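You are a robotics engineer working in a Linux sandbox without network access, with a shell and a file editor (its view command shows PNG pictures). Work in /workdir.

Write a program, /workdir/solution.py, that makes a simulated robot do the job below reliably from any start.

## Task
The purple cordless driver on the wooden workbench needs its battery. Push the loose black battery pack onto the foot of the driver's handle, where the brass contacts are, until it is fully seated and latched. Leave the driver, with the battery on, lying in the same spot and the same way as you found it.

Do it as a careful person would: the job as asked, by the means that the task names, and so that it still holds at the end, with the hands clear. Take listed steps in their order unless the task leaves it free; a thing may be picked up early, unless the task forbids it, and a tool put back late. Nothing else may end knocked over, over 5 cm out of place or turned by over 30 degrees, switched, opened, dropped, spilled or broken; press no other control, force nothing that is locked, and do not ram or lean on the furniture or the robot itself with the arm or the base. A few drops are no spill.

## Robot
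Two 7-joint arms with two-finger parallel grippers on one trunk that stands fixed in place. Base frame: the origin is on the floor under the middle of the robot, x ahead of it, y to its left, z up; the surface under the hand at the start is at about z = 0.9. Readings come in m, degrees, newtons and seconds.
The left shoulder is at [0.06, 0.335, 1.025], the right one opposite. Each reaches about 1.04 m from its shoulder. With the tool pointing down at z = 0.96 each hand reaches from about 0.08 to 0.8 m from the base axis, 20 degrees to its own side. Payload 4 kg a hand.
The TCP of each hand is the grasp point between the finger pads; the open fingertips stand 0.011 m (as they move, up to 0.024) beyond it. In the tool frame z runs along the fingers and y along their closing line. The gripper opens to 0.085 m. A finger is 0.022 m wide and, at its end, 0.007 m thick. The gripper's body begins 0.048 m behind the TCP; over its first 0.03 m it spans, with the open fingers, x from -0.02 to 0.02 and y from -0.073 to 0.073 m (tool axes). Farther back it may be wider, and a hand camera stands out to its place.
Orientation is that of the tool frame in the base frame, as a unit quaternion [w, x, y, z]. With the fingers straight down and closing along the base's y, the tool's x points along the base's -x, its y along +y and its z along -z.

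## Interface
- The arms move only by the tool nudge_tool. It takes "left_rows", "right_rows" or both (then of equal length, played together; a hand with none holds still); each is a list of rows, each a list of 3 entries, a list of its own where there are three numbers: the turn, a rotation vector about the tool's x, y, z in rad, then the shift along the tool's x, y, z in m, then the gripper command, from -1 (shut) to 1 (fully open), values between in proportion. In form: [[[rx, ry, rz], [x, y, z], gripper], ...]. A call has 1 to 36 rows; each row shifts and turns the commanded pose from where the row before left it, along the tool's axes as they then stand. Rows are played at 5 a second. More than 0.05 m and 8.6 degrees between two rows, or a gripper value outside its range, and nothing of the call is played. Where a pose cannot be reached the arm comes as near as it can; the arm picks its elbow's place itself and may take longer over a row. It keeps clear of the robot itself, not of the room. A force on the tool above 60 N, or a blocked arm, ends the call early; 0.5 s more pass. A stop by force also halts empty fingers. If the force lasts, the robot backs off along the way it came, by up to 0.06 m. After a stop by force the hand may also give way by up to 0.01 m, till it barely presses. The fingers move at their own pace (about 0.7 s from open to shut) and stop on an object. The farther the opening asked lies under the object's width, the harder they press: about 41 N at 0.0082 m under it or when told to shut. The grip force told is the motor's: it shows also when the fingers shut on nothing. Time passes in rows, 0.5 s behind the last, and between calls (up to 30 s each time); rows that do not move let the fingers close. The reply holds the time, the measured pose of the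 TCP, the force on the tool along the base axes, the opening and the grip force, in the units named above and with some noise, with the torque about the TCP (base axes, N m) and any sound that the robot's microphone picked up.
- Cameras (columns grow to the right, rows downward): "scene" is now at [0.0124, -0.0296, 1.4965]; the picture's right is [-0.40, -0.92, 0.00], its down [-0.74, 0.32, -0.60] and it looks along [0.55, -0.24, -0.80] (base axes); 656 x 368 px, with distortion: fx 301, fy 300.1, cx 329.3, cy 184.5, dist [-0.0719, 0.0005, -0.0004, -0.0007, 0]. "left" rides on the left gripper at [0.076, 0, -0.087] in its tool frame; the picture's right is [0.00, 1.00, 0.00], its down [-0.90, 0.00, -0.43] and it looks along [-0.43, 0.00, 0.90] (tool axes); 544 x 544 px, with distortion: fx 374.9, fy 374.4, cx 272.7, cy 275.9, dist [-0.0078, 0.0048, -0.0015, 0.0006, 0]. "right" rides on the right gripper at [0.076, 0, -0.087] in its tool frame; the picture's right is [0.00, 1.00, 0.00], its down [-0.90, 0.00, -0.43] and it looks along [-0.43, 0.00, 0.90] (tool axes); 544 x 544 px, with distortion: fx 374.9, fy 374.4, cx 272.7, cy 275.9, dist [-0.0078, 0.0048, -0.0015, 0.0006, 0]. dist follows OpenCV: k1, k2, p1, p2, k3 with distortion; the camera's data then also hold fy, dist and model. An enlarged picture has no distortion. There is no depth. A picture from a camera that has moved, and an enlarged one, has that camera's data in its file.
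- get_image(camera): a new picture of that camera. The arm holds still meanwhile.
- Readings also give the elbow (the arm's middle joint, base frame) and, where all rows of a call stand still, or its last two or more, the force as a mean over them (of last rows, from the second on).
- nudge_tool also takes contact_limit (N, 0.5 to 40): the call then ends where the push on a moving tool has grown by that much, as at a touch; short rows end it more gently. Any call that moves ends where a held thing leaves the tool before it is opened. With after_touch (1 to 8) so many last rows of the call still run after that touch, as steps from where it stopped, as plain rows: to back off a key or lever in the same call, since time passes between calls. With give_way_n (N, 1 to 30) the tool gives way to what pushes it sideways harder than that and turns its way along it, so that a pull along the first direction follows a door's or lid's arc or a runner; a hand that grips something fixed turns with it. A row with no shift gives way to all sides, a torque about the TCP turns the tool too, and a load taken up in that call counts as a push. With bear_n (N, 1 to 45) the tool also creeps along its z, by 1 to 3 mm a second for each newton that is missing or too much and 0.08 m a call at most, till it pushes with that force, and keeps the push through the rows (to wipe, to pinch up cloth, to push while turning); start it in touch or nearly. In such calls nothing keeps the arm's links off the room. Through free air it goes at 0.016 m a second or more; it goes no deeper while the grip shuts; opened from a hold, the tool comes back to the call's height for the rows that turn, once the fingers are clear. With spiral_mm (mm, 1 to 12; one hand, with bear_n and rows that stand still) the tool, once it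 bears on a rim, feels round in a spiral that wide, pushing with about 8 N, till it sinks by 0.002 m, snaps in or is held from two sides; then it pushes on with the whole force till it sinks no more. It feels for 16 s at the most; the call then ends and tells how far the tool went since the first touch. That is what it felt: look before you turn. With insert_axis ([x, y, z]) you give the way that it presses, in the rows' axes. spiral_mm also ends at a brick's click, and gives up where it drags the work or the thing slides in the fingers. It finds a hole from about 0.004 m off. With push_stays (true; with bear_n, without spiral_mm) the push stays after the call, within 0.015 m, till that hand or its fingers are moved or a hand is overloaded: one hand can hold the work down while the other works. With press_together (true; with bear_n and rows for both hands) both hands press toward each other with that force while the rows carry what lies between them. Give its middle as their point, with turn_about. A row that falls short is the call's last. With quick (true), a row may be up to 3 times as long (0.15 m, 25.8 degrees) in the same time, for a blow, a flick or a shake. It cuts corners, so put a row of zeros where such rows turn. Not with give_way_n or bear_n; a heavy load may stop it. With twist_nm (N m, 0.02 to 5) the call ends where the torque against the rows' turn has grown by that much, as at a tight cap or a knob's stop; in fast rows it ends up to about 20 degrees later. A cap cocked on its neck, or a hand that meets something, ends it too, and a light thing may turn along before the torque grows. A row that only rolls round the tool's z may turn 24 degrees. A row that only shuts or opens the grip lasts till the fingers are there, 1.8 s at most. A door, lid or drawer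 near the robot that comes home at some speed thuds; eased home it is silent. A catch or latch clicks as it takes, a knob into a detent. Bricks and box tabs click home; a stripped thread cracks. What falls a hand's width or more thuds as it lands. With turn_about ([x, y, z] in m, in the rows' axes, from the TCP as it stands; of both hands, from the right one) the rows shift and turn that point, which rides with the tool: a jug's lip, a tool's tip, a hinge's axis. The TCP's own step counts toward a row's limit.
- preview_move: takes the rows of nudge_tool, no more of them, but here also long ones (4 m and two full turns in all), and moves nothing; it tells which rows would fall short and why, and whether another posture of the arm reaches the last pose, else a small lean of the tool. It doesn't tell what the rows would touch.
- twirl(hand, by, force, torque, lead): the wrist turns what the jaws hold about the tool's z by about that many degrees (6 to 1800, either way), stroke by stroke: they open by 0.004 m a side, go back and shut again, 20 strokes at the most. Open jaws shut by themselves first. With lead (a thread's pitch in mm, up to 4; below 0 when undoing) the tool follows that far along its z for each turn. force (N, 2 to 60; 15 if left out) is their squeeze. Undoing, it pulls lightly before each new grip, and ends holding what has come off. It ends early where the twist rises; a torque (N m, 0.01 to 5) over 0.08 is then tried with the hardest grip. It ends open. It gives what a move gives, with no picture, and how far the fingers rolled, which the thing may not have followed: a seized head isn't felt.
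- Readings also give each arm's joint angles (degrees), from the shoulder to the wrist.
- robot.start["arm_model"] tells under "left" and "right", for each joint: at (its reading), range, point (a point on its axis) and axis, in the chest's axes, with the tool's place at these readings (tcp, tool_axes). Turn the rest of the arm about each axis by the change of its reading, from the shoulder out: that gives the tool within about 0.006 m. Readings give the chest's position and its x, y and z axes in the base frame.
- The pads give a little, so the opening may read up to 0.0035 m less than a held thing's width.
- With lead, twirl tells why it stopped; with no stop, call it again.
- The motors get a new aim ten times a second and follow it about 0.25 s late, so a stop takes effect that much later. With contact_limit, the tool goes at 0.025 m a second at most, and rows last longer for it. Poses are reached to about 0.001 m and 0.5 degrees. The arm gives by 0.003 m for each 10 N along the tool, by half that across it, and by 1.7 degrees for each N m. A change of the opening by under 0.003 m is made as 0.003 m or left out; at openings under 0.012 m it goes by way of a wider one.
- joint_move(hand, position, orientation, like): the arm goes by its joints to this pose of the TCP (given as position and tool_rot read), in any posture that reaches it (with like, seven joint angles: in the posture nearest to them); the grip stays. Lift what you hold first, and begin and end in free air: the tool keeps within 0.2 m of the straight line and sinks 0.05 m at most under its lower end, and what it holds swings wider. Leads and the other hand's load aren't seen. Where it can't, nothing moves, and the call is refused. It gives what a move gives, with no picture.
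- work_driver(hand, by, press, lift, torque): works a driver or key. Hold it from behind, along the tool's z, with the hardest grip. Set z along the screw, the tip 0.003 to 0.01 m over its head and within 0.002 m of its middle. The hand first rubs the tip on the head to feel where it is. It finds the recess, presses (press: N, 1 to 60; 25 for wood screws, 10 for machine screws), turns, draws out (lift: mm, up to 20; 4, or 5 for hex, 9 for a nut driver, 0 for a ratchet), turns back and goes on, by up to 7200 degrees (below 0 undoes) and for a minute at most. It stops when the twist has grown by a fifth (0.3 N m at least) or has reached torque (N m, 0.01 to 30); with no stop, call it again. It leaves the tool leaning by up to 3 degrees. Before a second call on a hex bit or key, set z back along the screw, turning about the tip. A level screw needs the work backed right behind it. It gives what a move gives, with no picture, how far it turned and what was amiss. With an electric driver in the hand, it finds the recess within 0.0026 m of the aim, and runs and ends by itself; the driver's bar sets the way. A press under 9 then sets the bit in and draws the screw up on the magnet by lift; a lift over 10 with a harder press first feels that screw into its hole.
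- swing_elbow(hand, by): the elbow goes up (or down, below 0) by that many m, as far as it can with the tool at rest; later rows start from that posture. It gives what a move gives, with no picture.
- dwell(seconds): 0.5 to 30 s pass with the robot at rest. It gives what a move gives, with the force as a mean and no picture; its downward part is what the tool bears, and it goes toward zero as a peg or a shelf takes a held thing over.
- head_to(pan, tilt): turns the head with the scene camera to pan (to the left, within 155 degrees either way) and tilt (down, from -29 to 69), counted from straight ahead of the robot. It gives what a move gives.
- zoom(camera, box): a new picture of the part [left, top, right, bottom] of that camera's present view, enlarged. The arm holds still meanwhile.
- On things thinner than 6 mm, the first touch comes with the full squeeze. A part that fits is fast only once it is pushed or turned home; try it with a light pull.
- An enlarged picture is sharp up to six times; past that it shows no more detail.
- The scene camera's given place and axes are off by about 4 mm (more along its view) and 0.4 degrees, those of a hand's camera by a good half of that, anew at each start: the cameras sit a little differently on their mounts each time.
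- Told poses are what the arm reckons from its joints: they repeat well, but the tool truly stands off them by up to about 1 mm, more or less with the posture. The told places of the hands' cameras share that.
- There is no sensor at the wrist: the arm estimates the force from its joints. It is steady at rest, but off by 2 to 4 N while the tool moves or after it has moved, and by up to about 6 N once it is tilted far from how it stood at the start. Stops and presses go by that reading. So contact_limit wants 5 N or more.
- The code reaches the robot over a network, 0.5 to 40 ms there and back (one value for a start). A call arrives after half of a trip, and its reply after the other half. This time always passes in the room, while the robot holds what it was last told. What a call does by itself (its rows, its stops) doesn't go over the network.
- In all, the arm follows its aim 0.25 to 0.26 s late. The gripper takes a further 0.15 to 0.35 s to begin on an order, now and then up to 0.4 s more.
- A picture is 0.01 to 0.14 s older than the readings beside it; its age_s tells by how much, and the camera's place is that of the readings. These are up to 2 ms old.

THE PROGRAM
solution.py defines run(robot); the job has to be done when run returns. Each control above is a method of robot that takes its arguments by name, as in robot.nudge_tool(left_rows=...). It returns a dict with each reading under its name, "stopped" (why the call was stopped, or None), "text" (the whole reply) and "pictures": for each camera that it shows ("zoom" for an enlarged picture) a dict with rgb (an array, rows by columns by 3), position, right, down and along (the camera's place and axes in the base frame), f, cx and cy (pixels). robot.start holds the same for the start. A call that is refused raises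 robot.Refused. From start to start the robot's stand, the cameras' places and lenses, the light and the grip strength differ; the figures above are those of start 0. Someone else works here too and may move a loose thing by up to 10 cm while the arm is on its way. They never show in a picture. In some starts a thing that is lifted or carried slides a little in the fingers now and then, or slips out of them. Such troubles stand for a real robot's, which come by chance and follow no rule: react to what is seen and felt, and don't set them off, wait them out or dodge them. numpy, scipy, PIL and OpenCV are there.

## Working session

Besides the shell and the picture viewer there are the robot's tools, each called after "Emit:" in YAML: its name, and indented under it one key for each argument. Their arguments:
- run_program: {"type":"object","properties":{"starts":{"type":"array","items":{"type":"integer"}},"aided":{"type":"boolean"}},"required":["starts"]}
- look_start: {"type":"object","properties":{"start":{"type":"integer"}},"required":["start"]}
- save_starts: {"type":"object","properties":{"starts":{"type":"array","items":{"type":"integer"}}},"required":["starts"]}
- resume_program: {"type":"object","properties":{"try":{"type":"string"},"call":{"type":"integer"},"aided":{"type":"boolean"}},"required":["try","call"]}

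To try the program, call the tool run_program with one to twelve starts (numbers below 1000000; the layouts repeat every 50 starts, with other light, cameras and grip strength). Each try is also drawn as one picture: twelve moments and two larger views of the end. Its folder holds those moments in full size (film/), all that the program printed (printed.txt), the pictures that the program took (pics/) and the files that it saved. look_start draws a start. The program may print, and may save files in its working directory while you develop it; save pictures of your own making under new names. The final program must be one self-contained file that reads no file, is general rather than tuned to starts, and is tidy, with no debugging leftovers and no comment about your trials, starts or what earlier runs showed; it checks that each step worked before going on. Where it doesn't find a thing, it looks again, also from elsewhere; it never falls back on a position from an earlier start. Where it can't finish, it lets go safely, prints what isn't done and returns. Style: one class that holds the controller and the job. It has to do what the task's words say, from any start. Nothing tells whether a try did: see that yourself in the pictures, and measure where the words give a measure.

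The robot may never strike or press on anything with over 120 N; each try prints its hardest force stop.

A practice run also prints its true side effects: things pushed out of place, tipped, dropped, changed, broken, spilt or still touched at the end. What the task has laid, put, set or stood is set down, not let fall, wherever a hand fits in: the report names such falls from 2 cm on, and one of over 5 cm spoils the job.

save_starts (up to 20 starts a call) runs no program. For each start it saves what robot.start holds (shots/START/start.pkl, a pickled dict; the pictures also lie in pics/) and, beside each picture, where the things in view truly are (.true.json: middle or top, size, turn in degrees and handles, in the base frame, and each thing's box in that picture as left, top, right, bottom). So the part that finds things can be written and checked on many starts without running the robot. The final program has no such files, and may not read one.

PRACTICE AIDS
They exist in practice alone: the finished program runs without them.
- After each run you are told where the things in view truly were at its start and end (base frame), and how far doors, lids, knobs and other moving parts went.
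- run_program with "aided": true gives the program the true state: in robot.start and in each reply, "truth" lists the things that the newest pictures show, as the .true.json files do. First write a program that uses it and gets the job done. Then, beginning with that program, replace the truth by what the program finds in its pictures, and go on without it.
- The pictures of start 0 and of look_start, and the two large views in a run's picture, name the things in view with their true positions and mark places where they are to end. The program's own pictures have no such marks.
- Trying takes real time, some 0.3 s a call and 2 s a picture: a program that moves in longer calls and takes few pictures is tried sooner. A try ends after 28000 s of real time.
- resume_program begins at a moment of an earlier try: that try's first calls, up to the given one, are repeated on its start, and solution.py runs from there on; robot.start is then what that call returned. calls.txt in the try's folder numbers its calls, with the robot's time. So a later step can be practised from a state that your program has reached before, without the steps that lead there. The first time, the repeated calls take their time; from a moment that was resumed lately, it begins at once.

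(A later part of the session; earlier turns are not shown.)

```bash
cd /workdir; sed -n 330,847p dev/main.py
```

```text
    dark = np.vstack([lattice((-0.0053, 0.0053), (-0.002, 0, 0.002), [0]), lattice((-0.004, 0.004), (-0.0032, 0.0032), [0])])
    scores = likeness(picture, masks, np.array(guesses), [("green", np.vstack([lit + lamp for lamp in LAMPS])),
                                                          ("not green", np.vstack([dark + lamp for lamp in LAMPS]))])
    fits = []
    for k in np.argsort(-scores)[:8]:
        fits.append(fit_outline(picture, guesses[k], PACK, (0.005, 0.003, 0.005, 1.5, 10, 1.5),
                                (0.005, 0.003, 0.0015, 0.0008, 0.0005)))
        if fits[-1][1] > 0.65:
            break
    pose, share = max(fits, key=lambda fit: fit[1])
    return pose if share > 0.5 else None


def find_foot(picture, expected):
    """The pose of the held driver, measured on the sole of its foot, or None."""
    steps = np.arange(-80, 81) * 0.0005
    u, v = project(picture, place(expected, lattice(steps, steps, [0]))).T
    sole = map_coordinates(contrast_maps(picture)["brass"], [v, u], order=1, mode="nearest").reshape(len(steps), -1)
    x, y = np.meshgrid(steps[56:-56], steps[44:-44], indexing="ij")
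    stripes = sum((np.abs(x - centre[0]) < size[0] / 2) & (np.abs(y - centre[1]) < size[1] / 2)
                  for _, centre, size, _ in CONTACTS)
    match = cv2.matchTemplate(sole, stripes.astype(np.float32), cv2.TM_CCOEFF_NORMED)
    i, j = np.unravel_index(np.argmax(match), match.shape)
    guess = expected @ shift((steps[i] - x[0, 0], steps[j] - y[0, 0], 0))
    pose, share = fit_outline(picture, guess, FOOT, (0.005, 0.005, 0.005, 5, 3, 2), (0.002, 0.0015, 0.0008, 0.0005))
    return pose if share > 0.6 else None


def pack_is_seated(picture, driver):
    seat = driver @ SEATED
    pose, share = fit_outline(picture, seat, PACK[:1], (0.003, 0.001, 0.003, 1, 3, 1), (0.005, 0.002, 0.001))
    return share > 0.4 and close_to(seat, pose, 0.006, 5)


class BatteryJob:
    TRIES = 5
    RAISE = np.radians(17)
    PARKED = {"left": (pose_of((0.42, 0.38, 1.15), -UP, (0, -1, 0)), [0, 10, 0, 80, 0, 90, 90]),
              "right": (pose_of((0.42, -0.4, 1.15), -UP, (0.3, 1, 0)), [0, 10, 0, 80, 0, 90, 70])}
    LIFTED = pose_of((0.8, 0.025, 1.02), (0.5, 0.5, -0.7), UP)
    STRAIGHT = (pose_of((0.66, -0.16, 1.03), (0.81, 0.31, -0.5), UP), [-3, 24, -19, 114, 5, -16, 5])
    ROLLED = (pose_of((0.62, -0.2, 1.035), (0.66, 0.73, -0.19), (-0.7, 0.68, 0.19)), [-38, 42, -38, 120, 70, -50, 65])
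    CLEARANCE = 0.025
    HANDLE_GRASP = shift((-0.008, -0.003, 0.057)) @ turn((np.radians(27), 0, 0)) @ pose_of((0, 0, 0), (0, 1, 0), UP)

    def __init__(self, robot):
        self.robot = robot
        self.reply = robot.start
        self.aim = {hand: self.tool(hand) for hand in self.PARKED}
        self.grip = {hand: 1.0 for hand in self.PARKED}
        self.lenses = dict(robot.start["pictures"])
        self.mounts = {hand: inverse(self.tool(hand)) @ pose_of(lens["position"], lens["along"], lens["right"])
                       for hand, lens in self.lenses.items() if hand in self.PARKED}
        self.found_at = None
        self.free_spot = None
        self.pack_in_hand = None
        self.driver_in_hand = None
        self.waiting = None
        self.latched = False
        self.retrying = False

    # Moving

    def tool(self, hand):
        w, x, y, z = self.reply[hand + "_tool_rot"]
        return shift(self.reply[hand + "_position"]) @ turn(Rotation.from_quat([x, y, z, w]).as_rotvec())

    def force(self, hand):
        return np.array(self.reply[hand + "_ft_force"])

    def gap(self, hand):
        return self.reply[hand + "_finger_gap"]

    def shoulder(self, hand):
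        return np.add(self.robot.start["chest position"], self.robot.start["arm_model"][hand]["point"][1])

    def arm_line(self, hand, pose):
        """From the shoulder to the wrist, with the tool at this pose."""
        model = self.robot.start["arm_model"][hand]
        return place(pose, (0, 0, -np.linalg.norm(np.subtract(model["tcp"], model["point"][5])))) - self.shoulder(hand)

    def stretch(self, hand, pose):
        return np.linalg.norm(self.arm_line(hand, pose))

    def play(self, goals, step, **options):
        """Takes the hands' aims straight to their goals, step (m) a row. Returns whether all rows were played."""
        ways = {hand: between(self.aim[hand], goal) for hand, goal in goals.items()}
        count = max(max(np.linalg.norm(offset) / step, np.linalg.norm(rotvec) / min(0.14, 5 * step), 1)
                    for offset, rotvec in ways.values())
        count = int(np.ceil(count))
        for first in range(0, count, 36):
            rows = {hand + "_rows": [[(rotvec / count).tolist(),
                                      (turn(-rotvec * k / count)[:3, :3] @ offset / count).tolist(), self.grip[hand]]
                                     for k in range(first, min(first + 36, count))]
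                    for hand, (offset, rotvec) in ways.items()}
            self.reply = self.robot.nudge_tool(**rows, **options)
            if self.reply["stopped"]:
                self.aim.update({hand: self.tool(hand) for hand in goals})
                return False
        self.aim.update(goals)
        return True

    def move(self, hand, goal, step=0.03, **options):
        if not self.play({hand: goal}, step, **options) or not close_to(self.tool(hand), goal, 0.015, 5):
            self.aim[hand] = self.tool(hand)
            raise Trouble(f"the {hand} hand did not get where it should ({self.reply['stopped']})")

    def steer(self, hand, goal):
        """The aim that takes the hand's measured pose most of the way to the goal."""
        offset, rotvec = between(self.tool(hand), goal)
        return self.aim[hand] @ shift(0.7 * offset) @ turn(0.7 * rotvec)

    def settle(self, hand, goal, distance, degrees):
        for _ in range(5):
            if close_to(self.tool(hand), goal, distance, degrees):
                return
            self.play({hand: self.steer(hand, goal)}, 0.005)

    def wait(self):
        self.reply = self.robot.dwell(seconds=0.5)

    def set_gap(self, hand, gap):
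        self.grip[hand] = 2 * gap / FULL_GAP - 1
        self.reply = self.robot.nudge_tool(**{hand + "_rows": [[[0, 0, 0], [0, 0, 0], self.grip[hand]]]})

    def swing(self, hand, pose, posture):
        """Goes through free air to a pose, arriving in about the given posture."""
        x, y, z, w = Rotation.from_matrix(pose[:3, :3]).as_quat().tolist()
        self.reply = self.robot.joint_move(hand=hand, position=pose[:3, 3].tolist(),
                                           orientation=[w, x, y, z], like=posture)
        self.aim[hand] = self.tool(hand)
        if self.reply["stopped"]:
            raise Trouble(f"the {hand} arm was stopped ({self.reply['stopped']})")

    def park(self, hand):
        self.swing(hand, *self.PARKED[hand])

    # Looking

    def look(self, camera, point=None, radius=None):
        """An enlarged picture of what lies within radius of a point, or of the camera's whole view."""
        lens = dict(self.lenses[camera])
        if camera in self.mounts:
            self.wait()
            lens.update(zip(("right", "down", "along", "position"), (self.tool(camera) @ self.mounts[camera])[:3].T))
        size = np.array(lens["rgb"].shape[1::-1], float)
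        middle, half = size / 2, size / 2
        if point is not None:
            wanted = lens["f"] * radius / np.dot(point - lens["position"], lens["along"])
            half = half * np.clip(wanted / half[1], 1 / 6, 1)
            middle = np.clip(project(lens, point), half, size - half)
        box = np.rint([*(middle - half), *(middle + half)]).astype(int).tolist()
        return self.robot.zoom(camera=camera, box=box)["pictures"]["zoom"]

    def survey(self, finder):
        """Searches the bench with the head camera. Returns the pose that the finder gives, or None."""
        for x, y, radius in ((0.7, 0, 0.25), (0.6, -0.25, 0.2), (0.85, 0.2, 0.2), (0.45, -0.45, 0.2), (0.9, -0.15, 0.2)):
            spot = np.array([x, y, BENCH_Z])
            sight = spot - self.lenses["scene"]["position"]
            self.reply = self.robot.head_to(pan=float(np.degrees(bearing(sight))),
                                            tilt=float(np.degrees(np.arcsin(-unit(sight)[2]))))
            self.wait()
            self.lenses["scene"] = self.robot.get_image(camera="scene")["pictures"]["scene"]
            pose = finder(self.look("scene", spot, radius))
            if pose is not None:
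                return pose
        return None

    def take(self, hand, finder, pose, grasp_for):
        """Follows a thing with the hand's camera and grips it. Returns its pose."""
        self.move(hand, shift(0.02 * UP) @ grasp_for(pose) @ shift((0, 0, -0.13)))
        for _ in range(6):
            seen = finder(self.look(hand))
            if seen is None:
                self.move(hand, shift(0.04 * UP) @ grasp_for(pose) @ shift((0, 0, -0.2)))
                seen = finder(self.look(hand))
            if seen is None:
                break
            pose, grasp = seen, grasp_for(seen)
            ready = grasp @ shift((0, 0, -0.07))
            if close_to(self.tool(hand), ready, 0.008, 4):
                self.move(hand, ready, 0.01)
                self.move(hand, grasp, 0.005, contact_limit=14)
                self.set_gap(hand, 0)
                return pose
            self.move(hand, ready, 0.02, contact_limit=20)
        raise Trouble(f"the {hand} camera lost sight of what the hand was to take")

    def release(self, hand, gap, back):
        """Opens the fingers and draws the hand back along them."""
        self.set_gap(hand, gap)
        self.move(hand, self.aim[hand] @ shift((0, 0, -back)), 0.015)

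    # The pack

    def pack_grasp(self, pack):
        """A grip across the pack's width, leaning as far as the arm's reach asks for."""
        for lean in np.radians(np.arange(45, 66, 2)):
            grasp = pack @ pose_of((-0.018, 0, 0.009), (np.sin(lean), 0, -np.cos(lean)), UP)
            if self.stretch("right", shift(0.07 * UP) @ grasp) < ARM_REACH:
                break
        return grasp

    def swing_upright(self, pose):
        """Swings the right hand to a pose in which it points about down, with its wrist unwound."""
        heading = bearing(self.arm_line("right", pose))
        roll = bearing(turn(-UP * heading)[:3, :3] @ pose[:3, 0])
        self.swing("right", pose, [float(np.degrees(heading)), 20, 0, 85, 0, 75, float(np.degrees(roll))])

    def set_pack_down(self, attitude):
        """Stands the held pack on the free spot, turned as in the pose attitude, and lets it go."""
        corners = lattice(*np.outer(PACK_SIZE, (-0.5, 0.5))) @ attitude[:3, :3].T
        pack = shift(self.free_spot[:3, 3] - attitude[:3, 3] - corners[:, 2].min() * UP) @ attitude
        self.carry(shift(0.03 * UP) @ pack, 0.02)
        self.play({"right": pack @ inverse(self.pack_in_hand)}, 0.005, contact_limit=8)
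        self.pack_in_hand = None
        self.release("right", self.gap("right") + 0.014, 0.1)

    @staticmethod
    def tipping(pack):
        """The level direction in the lying pack that has to rise to bring the label up, and by how many degrees."""
        if pack[2, 2] > 0.7:
            return -pack[:3, 1], 0
        return (pack[:3, 0], 78) if pack[2, 2] < -0.7 else (pack[:3, 2], 50)

    def top_grasp(self, pack):
        """A grip on the lying pack from above, leaning as far as the arm's reach asks for."""
        lead = self.tipping(pack)[0]
        top = pack[:3, 3] + (np.abs(pack[2, :3]) @ PACK_SIZE / 2 - 0.012) * UP
        upright = pose_of(top + 0.015 * lead, -UP, lead) if pack[2, 2] < -0.7 else pose_of(top, -UP, np.cross(UP, lead))
        for lean in np.radians(np.arange(0, 41, 4)):
            grasp = turn(lean * unit(np.cross(self.arm_line("right", upright), UP)), top) @ upright
            if self.stretch("right", shift(0.15 * UP) @ grasp) < ARM_REACH:
                break
        return grasp

    def turn_pack(self, pack):
        """Takes a pack that lies amiss from above, and lays it on the free spot a step nearer to how it should lie."""
        def finder(picture):
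            seen = find_pack(picture)
            return find_tumbled_pack(picture, pack) if seen is None else seen

        self.set_gap("right", FULL_GAP)
        self.swing_upright(shift(0.15 * UP) @ self.top_grasp(pack))
        pack = self.take("right", finder, pack, self.top_grasp)
        if self.gap("right") < PACK_SIZE[2] - 0.007:
            raise Trouble("the pack is not in the hand")
        self.pack_in_hand = inverse(self.tool("right")) @ pack
        lead, degrees = self.tipping(pack)
        if self.tool("right")[2, 2] > -0.99:
            degrees = 0
        self.carry(shift(0.08 * UP) @ pack, 0.02)
        along, inward = self.free_spot[:3, 0], -self.free_spot[:3, 1]
        turned = turn(UP * (bearing(inward) - bearing(lead))) @ pack
        turned[:3, 3] = [*self.free_spot[:2, 3], pack[2, 3] + 0.08]
        self.swing_upright(turned @ inverse(self.pack_in_hand))
        self.set_pack_down(turn(along * np.radians(degrees)) @ turned)
        self.park("right")

    def ready_pack(self):
        """Finds the pack and sees to it that it lies label up, with its tail toward the right arm."""
        for _ in range(5):
            pack = self.survey(find_pack)
            if pack is None:
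                pack = self.survey(find_tumbled_pack)
            if pack is None:
                raise Trouble("the pack is not to be seen")
            line = self.arm_line("right", pose_of(pack[:3, 3] + 0.02 * UP, -UP, (1, 0, 0)))
            askew = np.degrees(bearing(turn(-UP * bearing(line))[:3, :3] @ pack[:3, 0]))
            if pack[2, 2] > 0.7 and (-20 < askew < 45 or np.linalg.norm(line) > ARM_REACH - 0.04):
                return pack
            self.turn_pack(pack)
        raise Trouble("the pack could not be turned the right way up")

    def held_pack(self):
        """Measures anew where the pack is in the right hand. Returns whether it has slid."""
        picture = self.look("right")
        expected = self.tool("right") @ self.pack_in_hand
        pack = find_held_pack(picture, expected)
        if pack is None or not -0.007 < self.gap("right") - PACK_SIZE[1] < 0.012:
            raise Trouble("the pack does not sit right in the hand")
        self.pack_in_hand = inverse(self.tool("right")) @ pack
        return not close_to(expected, pack, 0.0015, 1.5)

    def carry(self, pack, step):
        self.move("right", pack @ inverse(self.pack_in_hand), step)

    def beside_foot(self, driver):
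        """The pose of the held pack from which the right camera sees the foot past it."""
        eye = place(inverse(self.pack_in_hand), self.mounts["right"][:3, 3])
        nose, top = PACK_SIZE[0] / 2, PACK_SIZE[2] / 2
        hidden = eye[0] + (nose - eye[0]) * (eye[2] + top + self.CLEARANCE) / (eye[2] - top)
        return driver @ shift((hidden + 0.035, 0, -self.CLEARANCE)) @ SEATED

    def fetch_pack(self, driver):
        """Takes the pack, rolls it onto its side and waits with it near where the foot will be."""
        pack = self.ready_pack()
        self.set_gap("right", FULL_GAP)
        pack = self.take("right", find_pack, pack, self.pack_grasp)
        self.pack_in_hand = inverse(self.tool("right")) @ pack
        self.held_pack()
        self.carry(shift(0.072 * UP) @ pack, 0.02)
        self.move("right", self.LIFTED, 0.02)
        self.swing("right", *self.STRAIGHT)
        held = self.swung(driver)
        self.waiting = shift(0.045 * UP + 0.04 * held[:3, 0]) @ self.beside_foot(held) @ inverse(self.pack_in_hand)
        self.swing("right", *self.ROLLED)
        self.move("right", self.waiting, 0.02)
        self.held_pack()

    # The driver

    def within_reach(self, driver):
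        while self.stretch("left", driver @ self.HANDLE_GRASP) > ARM_REACH - 0.005:
            driver = shift(-0.002 * unit(self.arm_line("left", driver @ self.HANDLE_GRASP) * [1, 1, 0])) @ driver
        return driver

    def raised(self, driver):
        """The lying driver, rolled about its head so that a hand fits round the foot."""
        return self.within_reach(driver @ turn((-self.RAISE, 0, 0), HEAD_AXIS))

    def swung(self, driver):
        """The raised driver, swung half across the left arm, where two wrist joints share the push."""
        raised = swung = self.raised(driver)
        for _ in range(3):
            swing = bearing(self.arm_line("left", swung @ self.HANDLE_GRASP)) + np.radians(46) - bearing(driver[:3, 2])
            swung = self.within_reach(turn(UP * swing, place(raised, self.HANDLE_GRASP[:3, 3])) @ raised)
        return swung

    def check_driver_held(self):
        if abs(self.gap("left") - HANDLE_WIDTH) > 0.005:
            raise Trouble("the driver's handle is not in the hand")

    def take_driver(self, driver):
        """Takes the driver by its handle and raises its foot. Returns how it lay."""
        self.set_gap("left", 0.07)
        driver = self.take("left", find_driver, driver, lambda pose: pose @ self.HANDLE_GRASP)
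        self.check_driver_held()
        if not self.retrying:
            self.found_at = driver
        self.driver_in_hand = inverse(self.tool("left")) @ driver
        self.move("left", self.raised(driver) @ self.HANDLE_GRASP, 0.012)
        return driver

    def present_foot(self, driver):
        holding = self.swung(driver) @ self.HANDLE_GRASP
        self.move("left", holding, 0.012)
        self.settle("left", holding, 0.003, 2)

    def lay_driver(self):
        """Lays the held driver back as it was found, and lets it go."""
        grasp = inverse(self.driver_in_hand)
        if close_to(grasp, self.HANDLE_GRASP, 0.008, 5):
            grasp = self.HANDLE_GRASP
        self.move("left", self.raised(self.found_at) @ self.HANDLE_GRASP, 0.012)
        self.play({"left": shift(0.001 * UP) @ self.found_at @ grasp}, 0.006, contact_limit=20)
        self.driver_in_hand = None
        self.release("left", 0.065, 0.14)

    def check_result(self):
        picture = self.look("left")
        driver = find_driver(picture)
        if driver is None or not close_to(driver, self.found_at, 0.012, 5):
            raise Trouble("the driver does not lie as it was found")
        self.latched = pack_is_seated(picture, driver)
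        if not self.latched:
            raise Trouble("the pack is not on the foot")

    # Both together

    def measure_foot(self):
        """Holds the pack beside the foot, where the right camera sees both, and measures the driver in the hand."""
        self.check_driver_held()
        for aside in (0, 0.025):
            driver = self.tool("left") @ self.driver_in_hand
            self.carry(shift(aside * driver[:3, 0]) @ self.beside_foot(driver), 0.02)
            driver = find_foot(self.look("right", driver[:3, 3], 0.05 + aside), driver)
            if driver is not None:
                self.driver_in_hand = inverse(self.tool("left")) @ driver
                return
            self.held_pack()
        raise Trouble("the foot is not to be seen")

    def line_up(self, offset):
        """Brings the pack before the foot, square to it and all but touching."""
        self.carry(self.tool("left") @ self.driver_in_hand @ shift((0, 0, -self.CLEARANCE)) @ SEATED, 0.02)
        self.held_pack()
        for _ in range(3):
            poised = self.tool("left") @ self.driver_in_hand @ shift((*offset, -0.002)) @ SEATED
            self.carry(poised, 0.005)
            self.settle("right", poised @ inverse(self.pack_in_hand), 0.0006, 0.5)
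            if not self.held_pack():
                return
            self.move("right", shift(0.01 * poised[:3, 2]) @ self.aim["right"], 0.005)

    def press(self, axis):
        """Presses the pack and the foot together, each hand holding its line. Returns whether the latch snapped."""
        aims = dict(self.aim)
        left, right = self.tool("left"), self.tool("right")
        unloaded = self.force("right")

        def advance(hand, start):
            return np.dot(self.tool(hand)[:3, 3] - start[:3, 3], axis)

        for _ in range(35):
            goals = {"left": self.steer("left", left),
                     "right": self.steer("right", shift((advance("right", right) + 0.002) * axis) @ right)}
            played = self.play(goals, 0.005)
            snapped = "snap" in self.reply["text"]
            if snapped or not played or np.dot(unloaded - self.force("right"), axis) > 52 or advance("left", left) > 0.008:
                break
        closed = advance("right", right) - advance("left", left)
        self.play({"left": aims["left"], "right": shift(closed * axis) @ aims["right"]}, 0.006)
        return snapped

    def holds(self, axis):
        """Tries the pack with a light pull."""
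        def apart():
            return np.dot(self.tool("left")[:3, 3] - self.tool("right")[:3, 3], axis)

        aim, before = self.aim["right"], apart()
        self.play({"right": shift(-0.007 * axis) @ aim}, 0.003)
        fast = apart() - before < 0.004
        if fast:
            self.play({"right": shift(-0.001 * axis) @ aim}, 0.003)
        return fast

    def mate(self):
        for offset in ((0, 0), (0, 0), (0.0015, 0), (-0.0015, 0), (0, 0.0015), (0, -0.0015)):
            self.measure_foot()
            self.line_up(offset)
            axis = (self.tool("left") @ self.driver_in_hand)[:3, 2]
            self.latched = self.press(axis)
            self.check_driver_held()
            self.latched = self.holds(axis)
            if self.latched:
                return
            self.move("right", shift(-0.02 * axis) @ self.aim["right"], 0.006)
            self.held_pack()
        raise Trouble("the pack did not latch")

    def leave_foot(self):
        """Takes the right hand away from the foot, with the pack only if that is still loose."""
        if self.waiting is None or self.pack_in_hand is None:
            return
        if self.latched or self.gap("right") < PACK_SIZE[2] - 0.007:
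            self.pack_in_hand = None
            self.release("right", 0.074, 0.09)
        else:
            self.move("right", shift(0.06 * UP) @ self.aim["right"], 0.015)
        self.move("right", shift(0.04 * UP) @ self.waiting)

    # The job

    def work(self):
        self.park("left")
        self.park("right")
        driver = self.survey(find_driver)
        if driver is None:
            raise Trouble("the driver is not to be seen")
        if self.found_at is None:
            self.found_at = driver
            self.free_spot = pose_of(place(driver, (0.14, DRIVER_RADIUS, 0.055)), UP, -driver[:3, 0])
        if self.latched:
            self.take_driver(driver)
        else:
            self.fetch_pack(driver)
            self.present_foot(self.take_driver(driver))
            self.mate()
            self.leave_foot()
        self.lay_driver()
        self.check_result()

    def clear_left(self):
        if self.driver_in_hand is not None and self.gap("left") > HANDLE_WIDTH - 0.01:
            self.lay_driver()
        elif self.tool("left")[2, 3] < BENCH_Z + 0.13:
            self.release("left", 0.07, 0.12)
        self.driver_in_hand = None
        self.park("left")

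    def clear_right(self):
        if self.waiting is not None:
            self.waiting = None
            self.move("right", self.ROLLED[0])
            self.move("right", self.STRAIGHT[0])
        elif self.tool("right")[2, 3] < BENCH_Z + 0.09:
            self.pack_in_hand = None
            self.release("right", FULL_GAP, 0.1)
        if self.pack_in_hand is not None and self.gap("right") > PACK_SIZE[2] - 0.007:
            flat = pose_of(self.free_spot[:3, 3] + 0.1 * UP, UP, self.free_spot[:3, 0])
            self.swing_upright(flat @ inverse(self.pack_in_hand))
            self.set_pack_down(flat)
        self.pack_in_hand = None

    def let_go(self):
        """Lays down whatever the hands hold and takes them away, each as far as it can."""
        for step in (self.leave_foot, self.clear_left, self.clear_right):
            try:
                step()
            except (Trouble, self.robot.Refused) as trouble:
                print(f"While letting go: {trouble}")

    def run(self):
        for _ in range(self.TRIES):
            try:
                self.work()
                print("Done: the pack is latched and the driver lies as it was found.")
                return
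            except (Trouble, self.robot.Refused) as trouble:
                print(f"Letting go, because {trouble}")
                self.let_go()
                self.retrying = True
        print("Not done: " + ("the driver may not lie as it was found." if self.latched else "the pack is not latched."))


def run(robot):
    BatteryJob(robot).run()
```

```bash
cd /workdir; cat dev/wrap.py; echo -------; cat dev/inject.py; echo ------; cat dev/e0.py; echo -----; cat dev/e1.py; echo ----; cat dev/sumry.py
```

```text
import pickle as _pickle, traceback as _tb, time as _time
_log = open("log.txt", "w")
def LOG(*a):
    print(*a, file=_log, flush=True)
np.set_printoptions(precision=4, suppress=True, linewidth=200)
class _Spy:
    def __init__(s, robot):
        s._r = robot; s.start = robot.start; s.Refused = robot.Refused; s.n = 0; s.last = robot.start
    def __getattr__(s, name):
        def call(**kw):
            s.n += 1
            o = getattr(s._r, name)(**kw)
            if name == "zoom":
                _pickle.dump(dict(pic=o["pictures"]["zoom"], truth=o.get("truth"), cam=kw["camera"],
                                  last={k: v for k, v in s.last.items() if k not in ("pictures", "truth")}), open("z%03d.pkl" % s.n, "wb"))
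                LOG("  #%d zoom" % s.n, kw["camera"], [(t["name"][:3], t["centre"], t["yaw"], t["tilt"]) for t in o.get("truth", []) if t["name"] in ("battery pack", "cordless driver")])
            elif name in ("nudge_tool", "joint_move", "swing_elbow"):
                hs = [h for h in ("left", "right") if h + "_rows" in kw or kw.get("hand") == h]
                ex = [l for l in o["text"].split("\n") if not l.startswith(("time_s", "left", "right", "chest", "head"))]
                LOG("#%d %.1f" % (s.n, o["time_s"]), *["%s %s g%.1f F%s q%s" % (h[0], o[h + "_position"], 1000 * o[h + "_finger_gap"], np.round(o[h + "_ft_force"]).astype(int).tolist(), np.round(o[h + "_joint angles"]).astype(int).tolist() if len(hs) == 1 else "") for h in hs], o["stopped"] or "", ex or "")
            if "leant" in o.get("text", ""): print("LEANT", s.n, [l for l in o["text"].split("\n") if "leant" in l])
            if "left_position" in o: s.last = o
            return o
        return call
def _trace(name):
    f = globals()[name]
    def g(*a, **k):
        r = f(*a, **k)
        if name == "fit_outline":
            d = between(a[1], r[0]); LOG("      fit %.2f" % r[1], (d[0] * 1000).round(1), np.degrees(d[1]).round(1))
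        else:
            LOG("    " + name, None if r is None else (r[:3, 3], round(float(np.degrees(np.arctan2(r[1, 0], r[0, 0]))), 1)))
        return r
    globals()[name] = g
for _n in ("fit_outline", "find_pack", "find_driver", "find_held_pack", "find_foot", "find_tumbled_pack"):
    _trace(_n)
_press = BatteryJob.press
def _p(self, axis):
    f0 = self.force("right"); play = self.play; hist = []
    D = self.tool("left") @ self.driver_in_hand
    def pl(*b, **c):
        r = play(*b, **c); df = (f0 - self.force("right")) @ D[:3, :3]
        o, t = between(self.tool("left") @ self.driver_in_hand @ SEATED, self.tool("right") @ self.pack_in_hand)
        LOG("      F", df.round(0), "rel", (o * 1000).round(1), np.degrees(t).round(1))
        hist.append((round(float(df[2]), 1), "snap" in self.reply["text"])); return r
    self.play = pl
    try: r = _press(self, axis)
    finally: del self.play
    i = [j for j, h in enumerate(hist) if h[1]]
    msg = "PRESS %s %s" % ("snap" if i else "NONE", [h[0] for h in hist[max(0, i[0] - 1):i[0] + 1]] if i else max(h[0] for h in hist))
    print(msg); LOG(msg); return r
BatteryJob.press = _p
_holds = BatteryJob.holds
def _ho(self, axis):
    play = self.play; f0 = self.force("right"); d0 = self.tool("left")[:3, 3] - self.tool("right")[:3, 3]
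    def pl(*b, **c):
        r = play(*b, **c); LOG("      pull %.1f N, %.1f mm" % ((self.force("right") - f0) @ axis, 1000 * (self.tool("left")[:3, 3] - self.tool("right")[:3, 3] - d0) @ axis)); return r
    self.play = pl
    try: r = _holds(self, axis)
    finally: del self.play
    if not r: print("NOT HOLDING")
    return r
BatteryJob.holds = _ho
_held = BatteryJob.held_pack
def _h(self, *a, **k):
    b = self.pack_in_hand; r = _held(self, *a, **k); d = between(b, self.pack_in_hand)
    LOG("    SLID", (d[0] * 1000).round(1), np.degrees(d[1]).round(1))
    self._nh = getattr(self, "_nh", 0) + 1
    if self._nh > 1 and np.linalg.norm(d[0]) > 0.003 or np.linalg.norm(d[1]) > 0.04: print("SLID", (d[0] * 1000).round(1), np.degrees(d[1]).round(1))
    return r
BatteryJob.held_pack = _h
_run = run
def run(robot):
    try:
        _run(_Spy(robot))
    except Exception:
        LOG(_tb.format_exc()); print(_tb.format_exc().strip().split("\n")[-1])
-------


import zlib as _z
def _drop(self, hand="right"):
    g = self.grip[hand]; self.set_gap(hand, FULL_GAP)
    self.play({hand: self.aim[hand] @ shift((0, 0, -0.05))}, 0.03); self.wait(); self.set_gap(hand, 0)
def _once(name, when, before=False):
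    f = getattr(BatteryJob, name); n = [0]
    def g(self, *a, **k):
        n[0] += 1
        if before and n[0] == when[0]: print("INJECT before", name, when[0]); when[1](self)
        r = f(self, *a, **k)
        if not before and n[0] == when[0]: print("INJECT after", name, when[0]); when[1](self)
        return r
    setattr(BatteryJob, name, g)
_run2 = run
def run(robot):
    PLAN(robot)
    _run2(robot)
------
STARTS = {((-4.8, 9.7, -29.8, 76.3, 4.9, 95.2, 155.8), (28.6, 1.9, -1.3, 73.7, 0.0, 104.5, 150.2)): 0, ((-5.9, 11.5, -33.7, 78.0, 6.3, 92.5, 153.0), (31.7, 4.4, -0.5, 72.5, 0.0, 103.0, 147.8)): 1, ((33.3, 12.9, -8.3, 65.2, 1.9, 102.0, 139.0), (-32.2, 15.3, -67.2, 77.5, 14.1, 96.2, 147.4)): 2, ((6.9, 19.0, -31.1, 73.8, 9.7, 89.8, 143.4), (34.0, -0.4, 5.8, 77.3, 0.1, 103.2, 151.9)): 3, ((33.0, 7.5, -2.1, 68.9, 0.3, 103.7, 145.0), (-12.9, 16.9, -49.4, 80.0, 12.7, 88.9, 144.4)): 4, ((-4.7, 15.3, -38.1, 79.4, 9.4, 88.4, 147.3), (35.3, 6.9, 0.2, 76.8, 0.0, 96.2, 144.9)): 5, ((8.7, 17.5, -26.5, 74.9, 7.7, 89.3, 145.8), (21.2, 3.2, -11.2, 80.2, 0.6, 96.7, 147.7)): 6, ((-10.6, 18.6, -49.9, 78.3, 14.1, 89.5, 142.1), (-11.9, 14.9, -45.8, 77.6, 10.6, 91.8, 147.4)): 7, ((34.7, 6.7, 0.0, 74.8, 0.0, 98.5, 145.3), (31.2, -0.1, 3.6, 73.1, 0.0, 107.1, 152.4)): 8, ((5.7, 15.1, -26.6, 74.3, 6.7, 92.1, 148.8), (27.8, -0.5, -0.5, 80.5, 0.0, 100.0, 151.6)): 9, ((-3.7, 11.6, -31.0, 82.7, 6.0, 87.4, 153.0), (32.0, 6.0, -2.5, 75.9, 0.3, 98.0, 145.6)): 10, ((-4.3, 11.1, -30.9, 83.1, 5.7, 87.3, 153.6), (34.4, 7.2, -1.0, 76.2, 0.2, 96.6, 144.6)): 11, ((31.5, 10.7, -8.1, 67.8, 1.5, 101.7, 140.8), (123.3, -28.4, 72.7, 86.7, 27.6, 101.0, 132.9)): 12}
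-----
def _start_no(robot):
    import glob, pickle
    key = (tuple(robot.start["left_joint angles"]), tuple(robot.start["right_joint angles"]))
    return STARTS.get(key)
def _lay(attitude, dz=0.004):
    def f(self):
        a = attitude(self)
        corners = lattice(*np.outer(PACK_SIZE, (-0.5, 0.5))) @ a[:3, :3].T
        pack = shift(self.free_spot[:3, 3] - a[:3, 3] - (corners[:, 2].min() - dz) * UP) @ a
        self.carry(shift(0.05 * UP) @ pack, 0.02); self.carry(pack, 0.01); _drop(self)
    return f
def _now(self): return self.tool("right") @ self.pack_in_hand
def _low(self):
    self.carry(shift(-0.04 * UP) @ _now(self), 0.02); _drop(self)
def _offset_survey(d, yaw=0):
    f = BatteryJob.ready_pack; n = [0]
    def g(self):
        p = f(self); n[0] += 1
        if n[0] == 1: print("INJECT offset", d); p = shift(d) @ turn(UP * np.radians(yaw), p[:3, 3]) @ p
        return p
    BatteryJob.ready_pack = g
def _bad_foot(d):
    f = BatteryJob.measure_foot; n = [0]
    def g(self):
        f(self); n[0] += 1
        if n[0] == 1: print("INJECT bad foot", d); self.driver_in_hand = self.driver_in_hand @ shift(d)
    BatteryJob.measure_foot = g
def _open_left(self):
    self.set_gap("left", 0.07); self.wait(); self.set_gap("left", 0)
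CASES = {
 0: lambda: _once("measure_foot", (1, _drop)),
 1: lambda: _once("carry", (1, _drop)),
 2: lambda: _once("held_pack", (2, _lay(_now))),
 3: lambda: _once("swing", (3, _drop)),
 4: lambda: _offset_survey((-0.07, -0.07, 0), 20),
 5: lambda: _offset_survey((-0.07, 0.07, 0), -20),
 6: lambda: _once("present_foot", (1, _open_left)),
 7: lambda: _bad_foot((0.004, 0.003, 0)),
 8: lambda: _once("leave_foot", (1, _open_left)),
 9: lambda: _once("line_up", (1, _drop)),
 10: lambda: _once("swing", (4, _drop)),
 11: lambda: _once("held_pack", (2, _drop)),
 12: lambda: _offset_survey((0.03, -0.09, 0), 0),
}
def PLAN(robot):
    CASES[_start_no(robot)]()
----
import sys,glob,re
for run in sum([sorted(glob.glob(a),key=lambda r:(r[:8],int(r.split('start')[1]))) for a in sys.argv[1:]],[]):
    L=open(run+'/log.txt').read().split('\n')
    fits=[l.split()[1] for i,l in enumerate(L[:-1]) if l.startswith('      fit') and L[i+1].startswith('    find')]
    gap=[re.search(r' g([\d.]+)',L[i-2]+L[i-3]+L[i-4]) for i,l in enumerate(L) if l.startswith('    find_held')]
    F=[l.strip() for i,l in enumerate(L) if l.startswith('      F') and 'snap' in L[i-1]]
    mx=max([max(abs(int(v)) for v in m.split(',')) for l in L if l.startswith('#') and ' q r ' not in l for m in re.findall(r'F\[([^\]]*)\]',l)] or [0])
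    print(run[5:],'fits',' '.join(f[1:] for f in fits),'| g',gap[0].group(1) if gap and gap[0] else '', '| maxF',mx,'|',F[:1],[l.strip()[5:] for l in L if 'pull' in l][:1])
```

```bash
cd /workdir; cp dev/main.py dev/main_v4.py; ls runs | tail -12; for d in runs/03[3-5]*start3; do echo $d; cat $d/printed.txt | cut -c1-160; done; cat dev/t_tumb.py
```

```text
034_start1
034_start2
034_start3
034_start4
034_start5
035_start10
035_start11
035_start3
035_start6
035_start7
035_start8
035_start9
runs/034_start3
INJECT after swing 3
Letting go, because the pack does not sit right in the hand
Letting go, because the right camera lost sight of what the hand was to take
Letting go, because the right camera lost sight of what the hand was to take
Letting go, because the right camera lost sight of what the hand was to take
Letting go, because the right camera lost sight of what the hand was to take
Not done: the pack is not latched.
runs/035_start3
INJECT after swing 3
Letting go, because the pack does not sit right in the hand
Letting go, because the right hand did not get where it should (None)
While letting go: the right hand did not get where it should (None)
Letting go, because the right camera lost sight of what the hand was to take
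Letting go, because the right camera lost sight of what the hand was to take
Letting go, because the right camera lost sight of what the hand was to take
Not done: the pack is not latched.
import sys,pickle,glob,numpy as np,time
sys.path.insert(0,'/tmp')
import mainT as M
np.set_printoptions(precision=3,suppress=True,legacy='1.25')
for f in sys.argv[1:]:
    d=pickle.load(open(f,'rb')); t0=time.time()
    p=M.find_tumbled_pack(d['pic'])
    t=[(t['centre'],t['yaw'],t['tilt']) for t in d['truth'] or [] if t['name']=='battery pack']
    print('    ',f[5:],d['cam'],None if p is None else (p[:3,3].round(3).tolist(),p[2,:3].round(1).tolist(),round(np.degrees(M.bearing(p[:3,0])))),t,'%.1fs'%(time.time()-t0))
```

```bash
cd /workdir; grep -v "fit " runs/035_start3/log.txt | sed -n '28,95p' | cut -c1-190
```

```text
  #33 zoom right [('cor', [0.592, -0.15, 0.928], -135.0, 90), ('bat', [0.756, -0.22, 0.925], 45.0, 176)]
    find_held_pack None
#34 48.2 r [0.538, -0.287, 1.0304] g74.9 F[2, 0, 0] q[-56, 37, -31, 123, 97, -60, 51]  
#35 49.9 r [0.4846, -0.3567, 1.0496] g74.9 F[2, 0, 0] q[-68, 33, -27, 121, 110, -71, 45]  
#36 51.2 r [0.538, -0.2866, 1.07] g74.9 F[2, 0, 0] q[-57, 31, -32, 121, 98, -62, 43]  
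#37 51.9 l [0.4204, 0.3802, 1.1502] g85.1 F[1, 0, 2] q[-12, 7, -5, 80, 1, 93, 98]  
#38 53.4 r [0.6194, -0.1999, 1.0345] g74.9 F[2, -1, 0] q[-40, 40, -36, 120, 72, -48, 62]  
#39 56.3 r [0.6594, -0.1592, 1.03] g74.9 F[2, -1, 2] q[-15, 25, -36, 117, -15, -18, 29]  
#40 57.0 l [0.4204, 0.3802, 1.1502] g85.1 F[0, 1, 1] q[-12, 7, -5, 80, 1, 93, 98]  
#41 63.3 r [0.4197, -0.4003, 1.1499] g74.9 F[2, 1, 0] q[-18, 8, -8, 80, 1, 93, 84]  
  #45 zoom scene [('cor', [0.592, -0.15, 0.928], -135.0, 90), ('bat', [0.756, -0.22, 0.925], 45.0, 176)]
    find_driver (array([ 0.5735, -0.0476,  0.928 ]), -134.9)
  #49 zoom scene [('cor', [0.592, -0.15, 0.928], -135.0, 90), ('bat', [0.756, -0.22, 0.925], 45.0, 176)]
    find_pack None
  #53 zoom scene [('cor', [0.592, -0.15, 0.928], -135.0, 90), ('bat', [0.756, -0.22, 0.925], 45.0, 176)]
    find_pack None
  #57 zoom scene [('cor', [0.592, -0.15, 0.928], -135.0, 90), ('bat', [0.756, -0.22, 0.925], 45.0, 176)]
    find_pack None
  #61 zoom scene [('cor', [0.592, -0.15, 0.928], -135.0, 90), ('bat', [0.756, -0.22, 0.925], 45.0, 176)]
    find_pack None
  #65 zoom scene [('cor', [0.592, -0.15, 0.928], -135.0, 90), ('bat', [0.756, -0.22, 0.925], 45.0, 176)]
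    find_pack None
  #69 zoom scene [('cor', [0.592, -0.15, 0.928], -135.0, 90), ('bat', [0.756, -0.22, 0.925], 45.0, 176)]
    find_tumbled_pack (array([ 0.7609, -0.2244,  0.9218]), 40.3)
#70 81.8 r [0.4201, -0.4001, 1.1497] g85.1 F[2, 1, -1] q[-18, 8, -8, 79, 1, 93, 84]  
#71 84.8 r [0.7716, -0.2143, 1.0854] g85.1 F[2, -1, 1] q[17, 48, 31, 32, -26, 84, 40]  
#72 85.7 r [0.7276, -0.223, 1.0785] g85.1 F[1, 0, 0] q[22, 39, 32, 52, -23, 74, 43]  
  #74 zoom right [('cor', [0.592, -0.15, 0.928], -135.0, 90), ('bat', [0.756, -0.22, 0.925], 45.0, 176)]
    find_pack None
    find_tumbled_pack (array([ 0.7577, -0.2187,  0.9225]), 44.6)
#75 91.1 r [0.7432, -0.2119, 1.0016] g85.1 F[2, -1, 0] q[23, 43, 31, 59, -25, 64, 48]  
  #77 zoom right [('cor', [0.592, -0.15, 0.928], -135.0, 90), ('bat', [0.756, -0.22, 0.925], 45.0, 176)]
    find_pack None
    find_tumbled_pack (array([ 0.7577, -0.219 ,  0.9228]), 44.4)
#78 93.6 r [0.7434, -0.2123, 1.0019] g85.1 F[2, 0, 0] q[23, 43, 31, 59, -25, 64, 48]  
#79 97.1 r [0.7676, -0.2091, 0.9352] g85.1 F[2, 0, -1] q[22, 49, 28, 59, -27, 57, 49]  
#80 98.9 r [0.7672, -0.2082, 0.9354] g64.1 F[1, -1, -2] q[22, 49, 28, 59, -27, 57, 49]  
#81 100.2 r [0.7671, -0.2081, 1.0143] g64.1 F[1, 0, -3] q[21, 46, 31, 49, -26, 69, 46]  
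#82 106.8 r [0.5247, -0.1955, 1.0158] g64.1 F[0, 1, -4] q[36, 29, 13, 77, 14, 80, -73]  
#83 108.0 r [0.5242, -0.1961, 0.9628] g64.1 F[0, 1, -4] q[36, 31, 13, 84, 13, 71, -75]  
#84 109.9 r [0.5251, -0.1958, 0.9348] g64.1 F[2, 0, 0] q[36, 33, 13, 86, 13, 67, -75]  
#85 111.0 r [0.5251, -0.1957, 0.9336] g77.9 F[0, 1, -1] q[36, 33, 13, 86, 14, 66, -76]  
#86 112.9 r [0.5175, -0.1617, 1.028] g77.9 F[0, 1, 0] q[39, 30, 13, 74, 13, 83, -75]  
#87 121.6 r [0.42, -0.4002, 1.1504] g77.9 F[3, 0, -1] q[-12, 7, -1, 79, 0, 93, 84]  
  #91 zoom scene []
    find_pack None
  #95 zoom scene []
    find_pack None
  #99 zoom scene []
    find_pack None
  #103 zoom scene []
    find_pack None
  #107 zoom scene []
    find_pack None
  #111 zoom scene []
    find_tumbled_pack (array([ 0.5107, -0.1871,  0.9212]), 133.5)
#112 137.8 r [0.42, -0.4002, 1.1503] g85.1 F[3, 0, -1] q[-12, 7, -1, 79, 0, 93, 84]  
#113 140.3 r [0.5002, -0.1756, 1.0805] g85.1 F[2, -1, 0] q[26, 21, 11, 74, -4, 86, 118]  
#114 141.0 r [0.5002, -0.177, 1.0805] g85.1 F[2, -1, -1] q[26, 21, 10, 74, -4, 85, 118]  
  #116 zoom right []
    find_pack None
    find_tumbled_pack (array([ 0.5102, -0.1825,  0.9199]), 133.7)
#117 146.5 r [0.5006, -0.1723, 0.9982] g85.1 F[1, 0, -2] q[26, 24, 9, 85, -4, 72, 118]  
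  #119 zoom right []
    find_pack None
    find_tumbled_pack (array([ 0.5104, -0.183 ,  0.9201]), 133.8)
#120 149.0 r [0.5003, -0.1738, 0.9983] g85.1 F[1, -1, -2] q[25, 24, 9, 86, -4, 71, 118]  
#121 152.5 r [0.5001, -0.1729, 0.928] g85.1 F[1, 0, -2] q[26, 28, 10, 93, -5, 60, 119]  
```

```bash
cd /workdir; for d in runs/034_start0 runs/034_start2 runs/035_start11; do echo $d; cat $d/printed.txt | cut -c1-160; grep -B1 "find_tumbled_pack (" $d/log.txt | grep -v "fit " | cut -c1-150 | head -8;  grep "zoom scene" $d/log.txt | grep -o "('bat.*" | uniq; done; grep -n "inward\|free_spot =" dev/main_v3.py dev/main_v2.py | cut -c1-200
```

```text
runs/034_start0
INJECT after measure_foot 1
Letting go, because the pack does not sit right in the hand
PRESS snap [15.6, 18.3]
Done: the pack is latched and the driver lies as it was found.
('bat', [0.541, -0.12, 0.921], 133.0, 0)]
('bat', [0.514, -0.11, 0.921], 45.0, 0)]
runs/034_start2
INJECT after held_pack 2
Letting go, because the pack does not sit right in the hand
PRESS snap [19.3, 20.1]
Done: the pack is latched and the driver lies as it was found.
('bat', [0.59, -0.164, 0.921], 98.0, 0)]
('bat', [0.569, -0.186, 0.921], 45.0, 0)]
runs/035_start11
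INJECT after held_pack 2
Letting go, because the pack does not sit right in the hand
PRESS snap [24.2, 27.2]
Done: the pack is latched and the driver lies as it was found.
('bat', [0.532, -0.187, 0.921], 144.0, 0)]
('bat', [0.592, -0.114, 0.921], 45.0, 0)]
dev/main_v3.py:371:        self.free_spot = None
dev/main_v3.py:554:        along, inward = self.free_spot[:3, 0], -self.free_spot[:3, 1]
dev/main_v3.py:555:        turned = turn(UP * (bearing(inward) - bearing(pack[:3, :3] @ lead)), pack[:3, 3]) @ pack
dev/main_v3.py:762:            self.free_spot = pose_of(place(driver, (0.14, DRIVER_RADIUS, 0.055)), UP, -driver[:3, 0])
```

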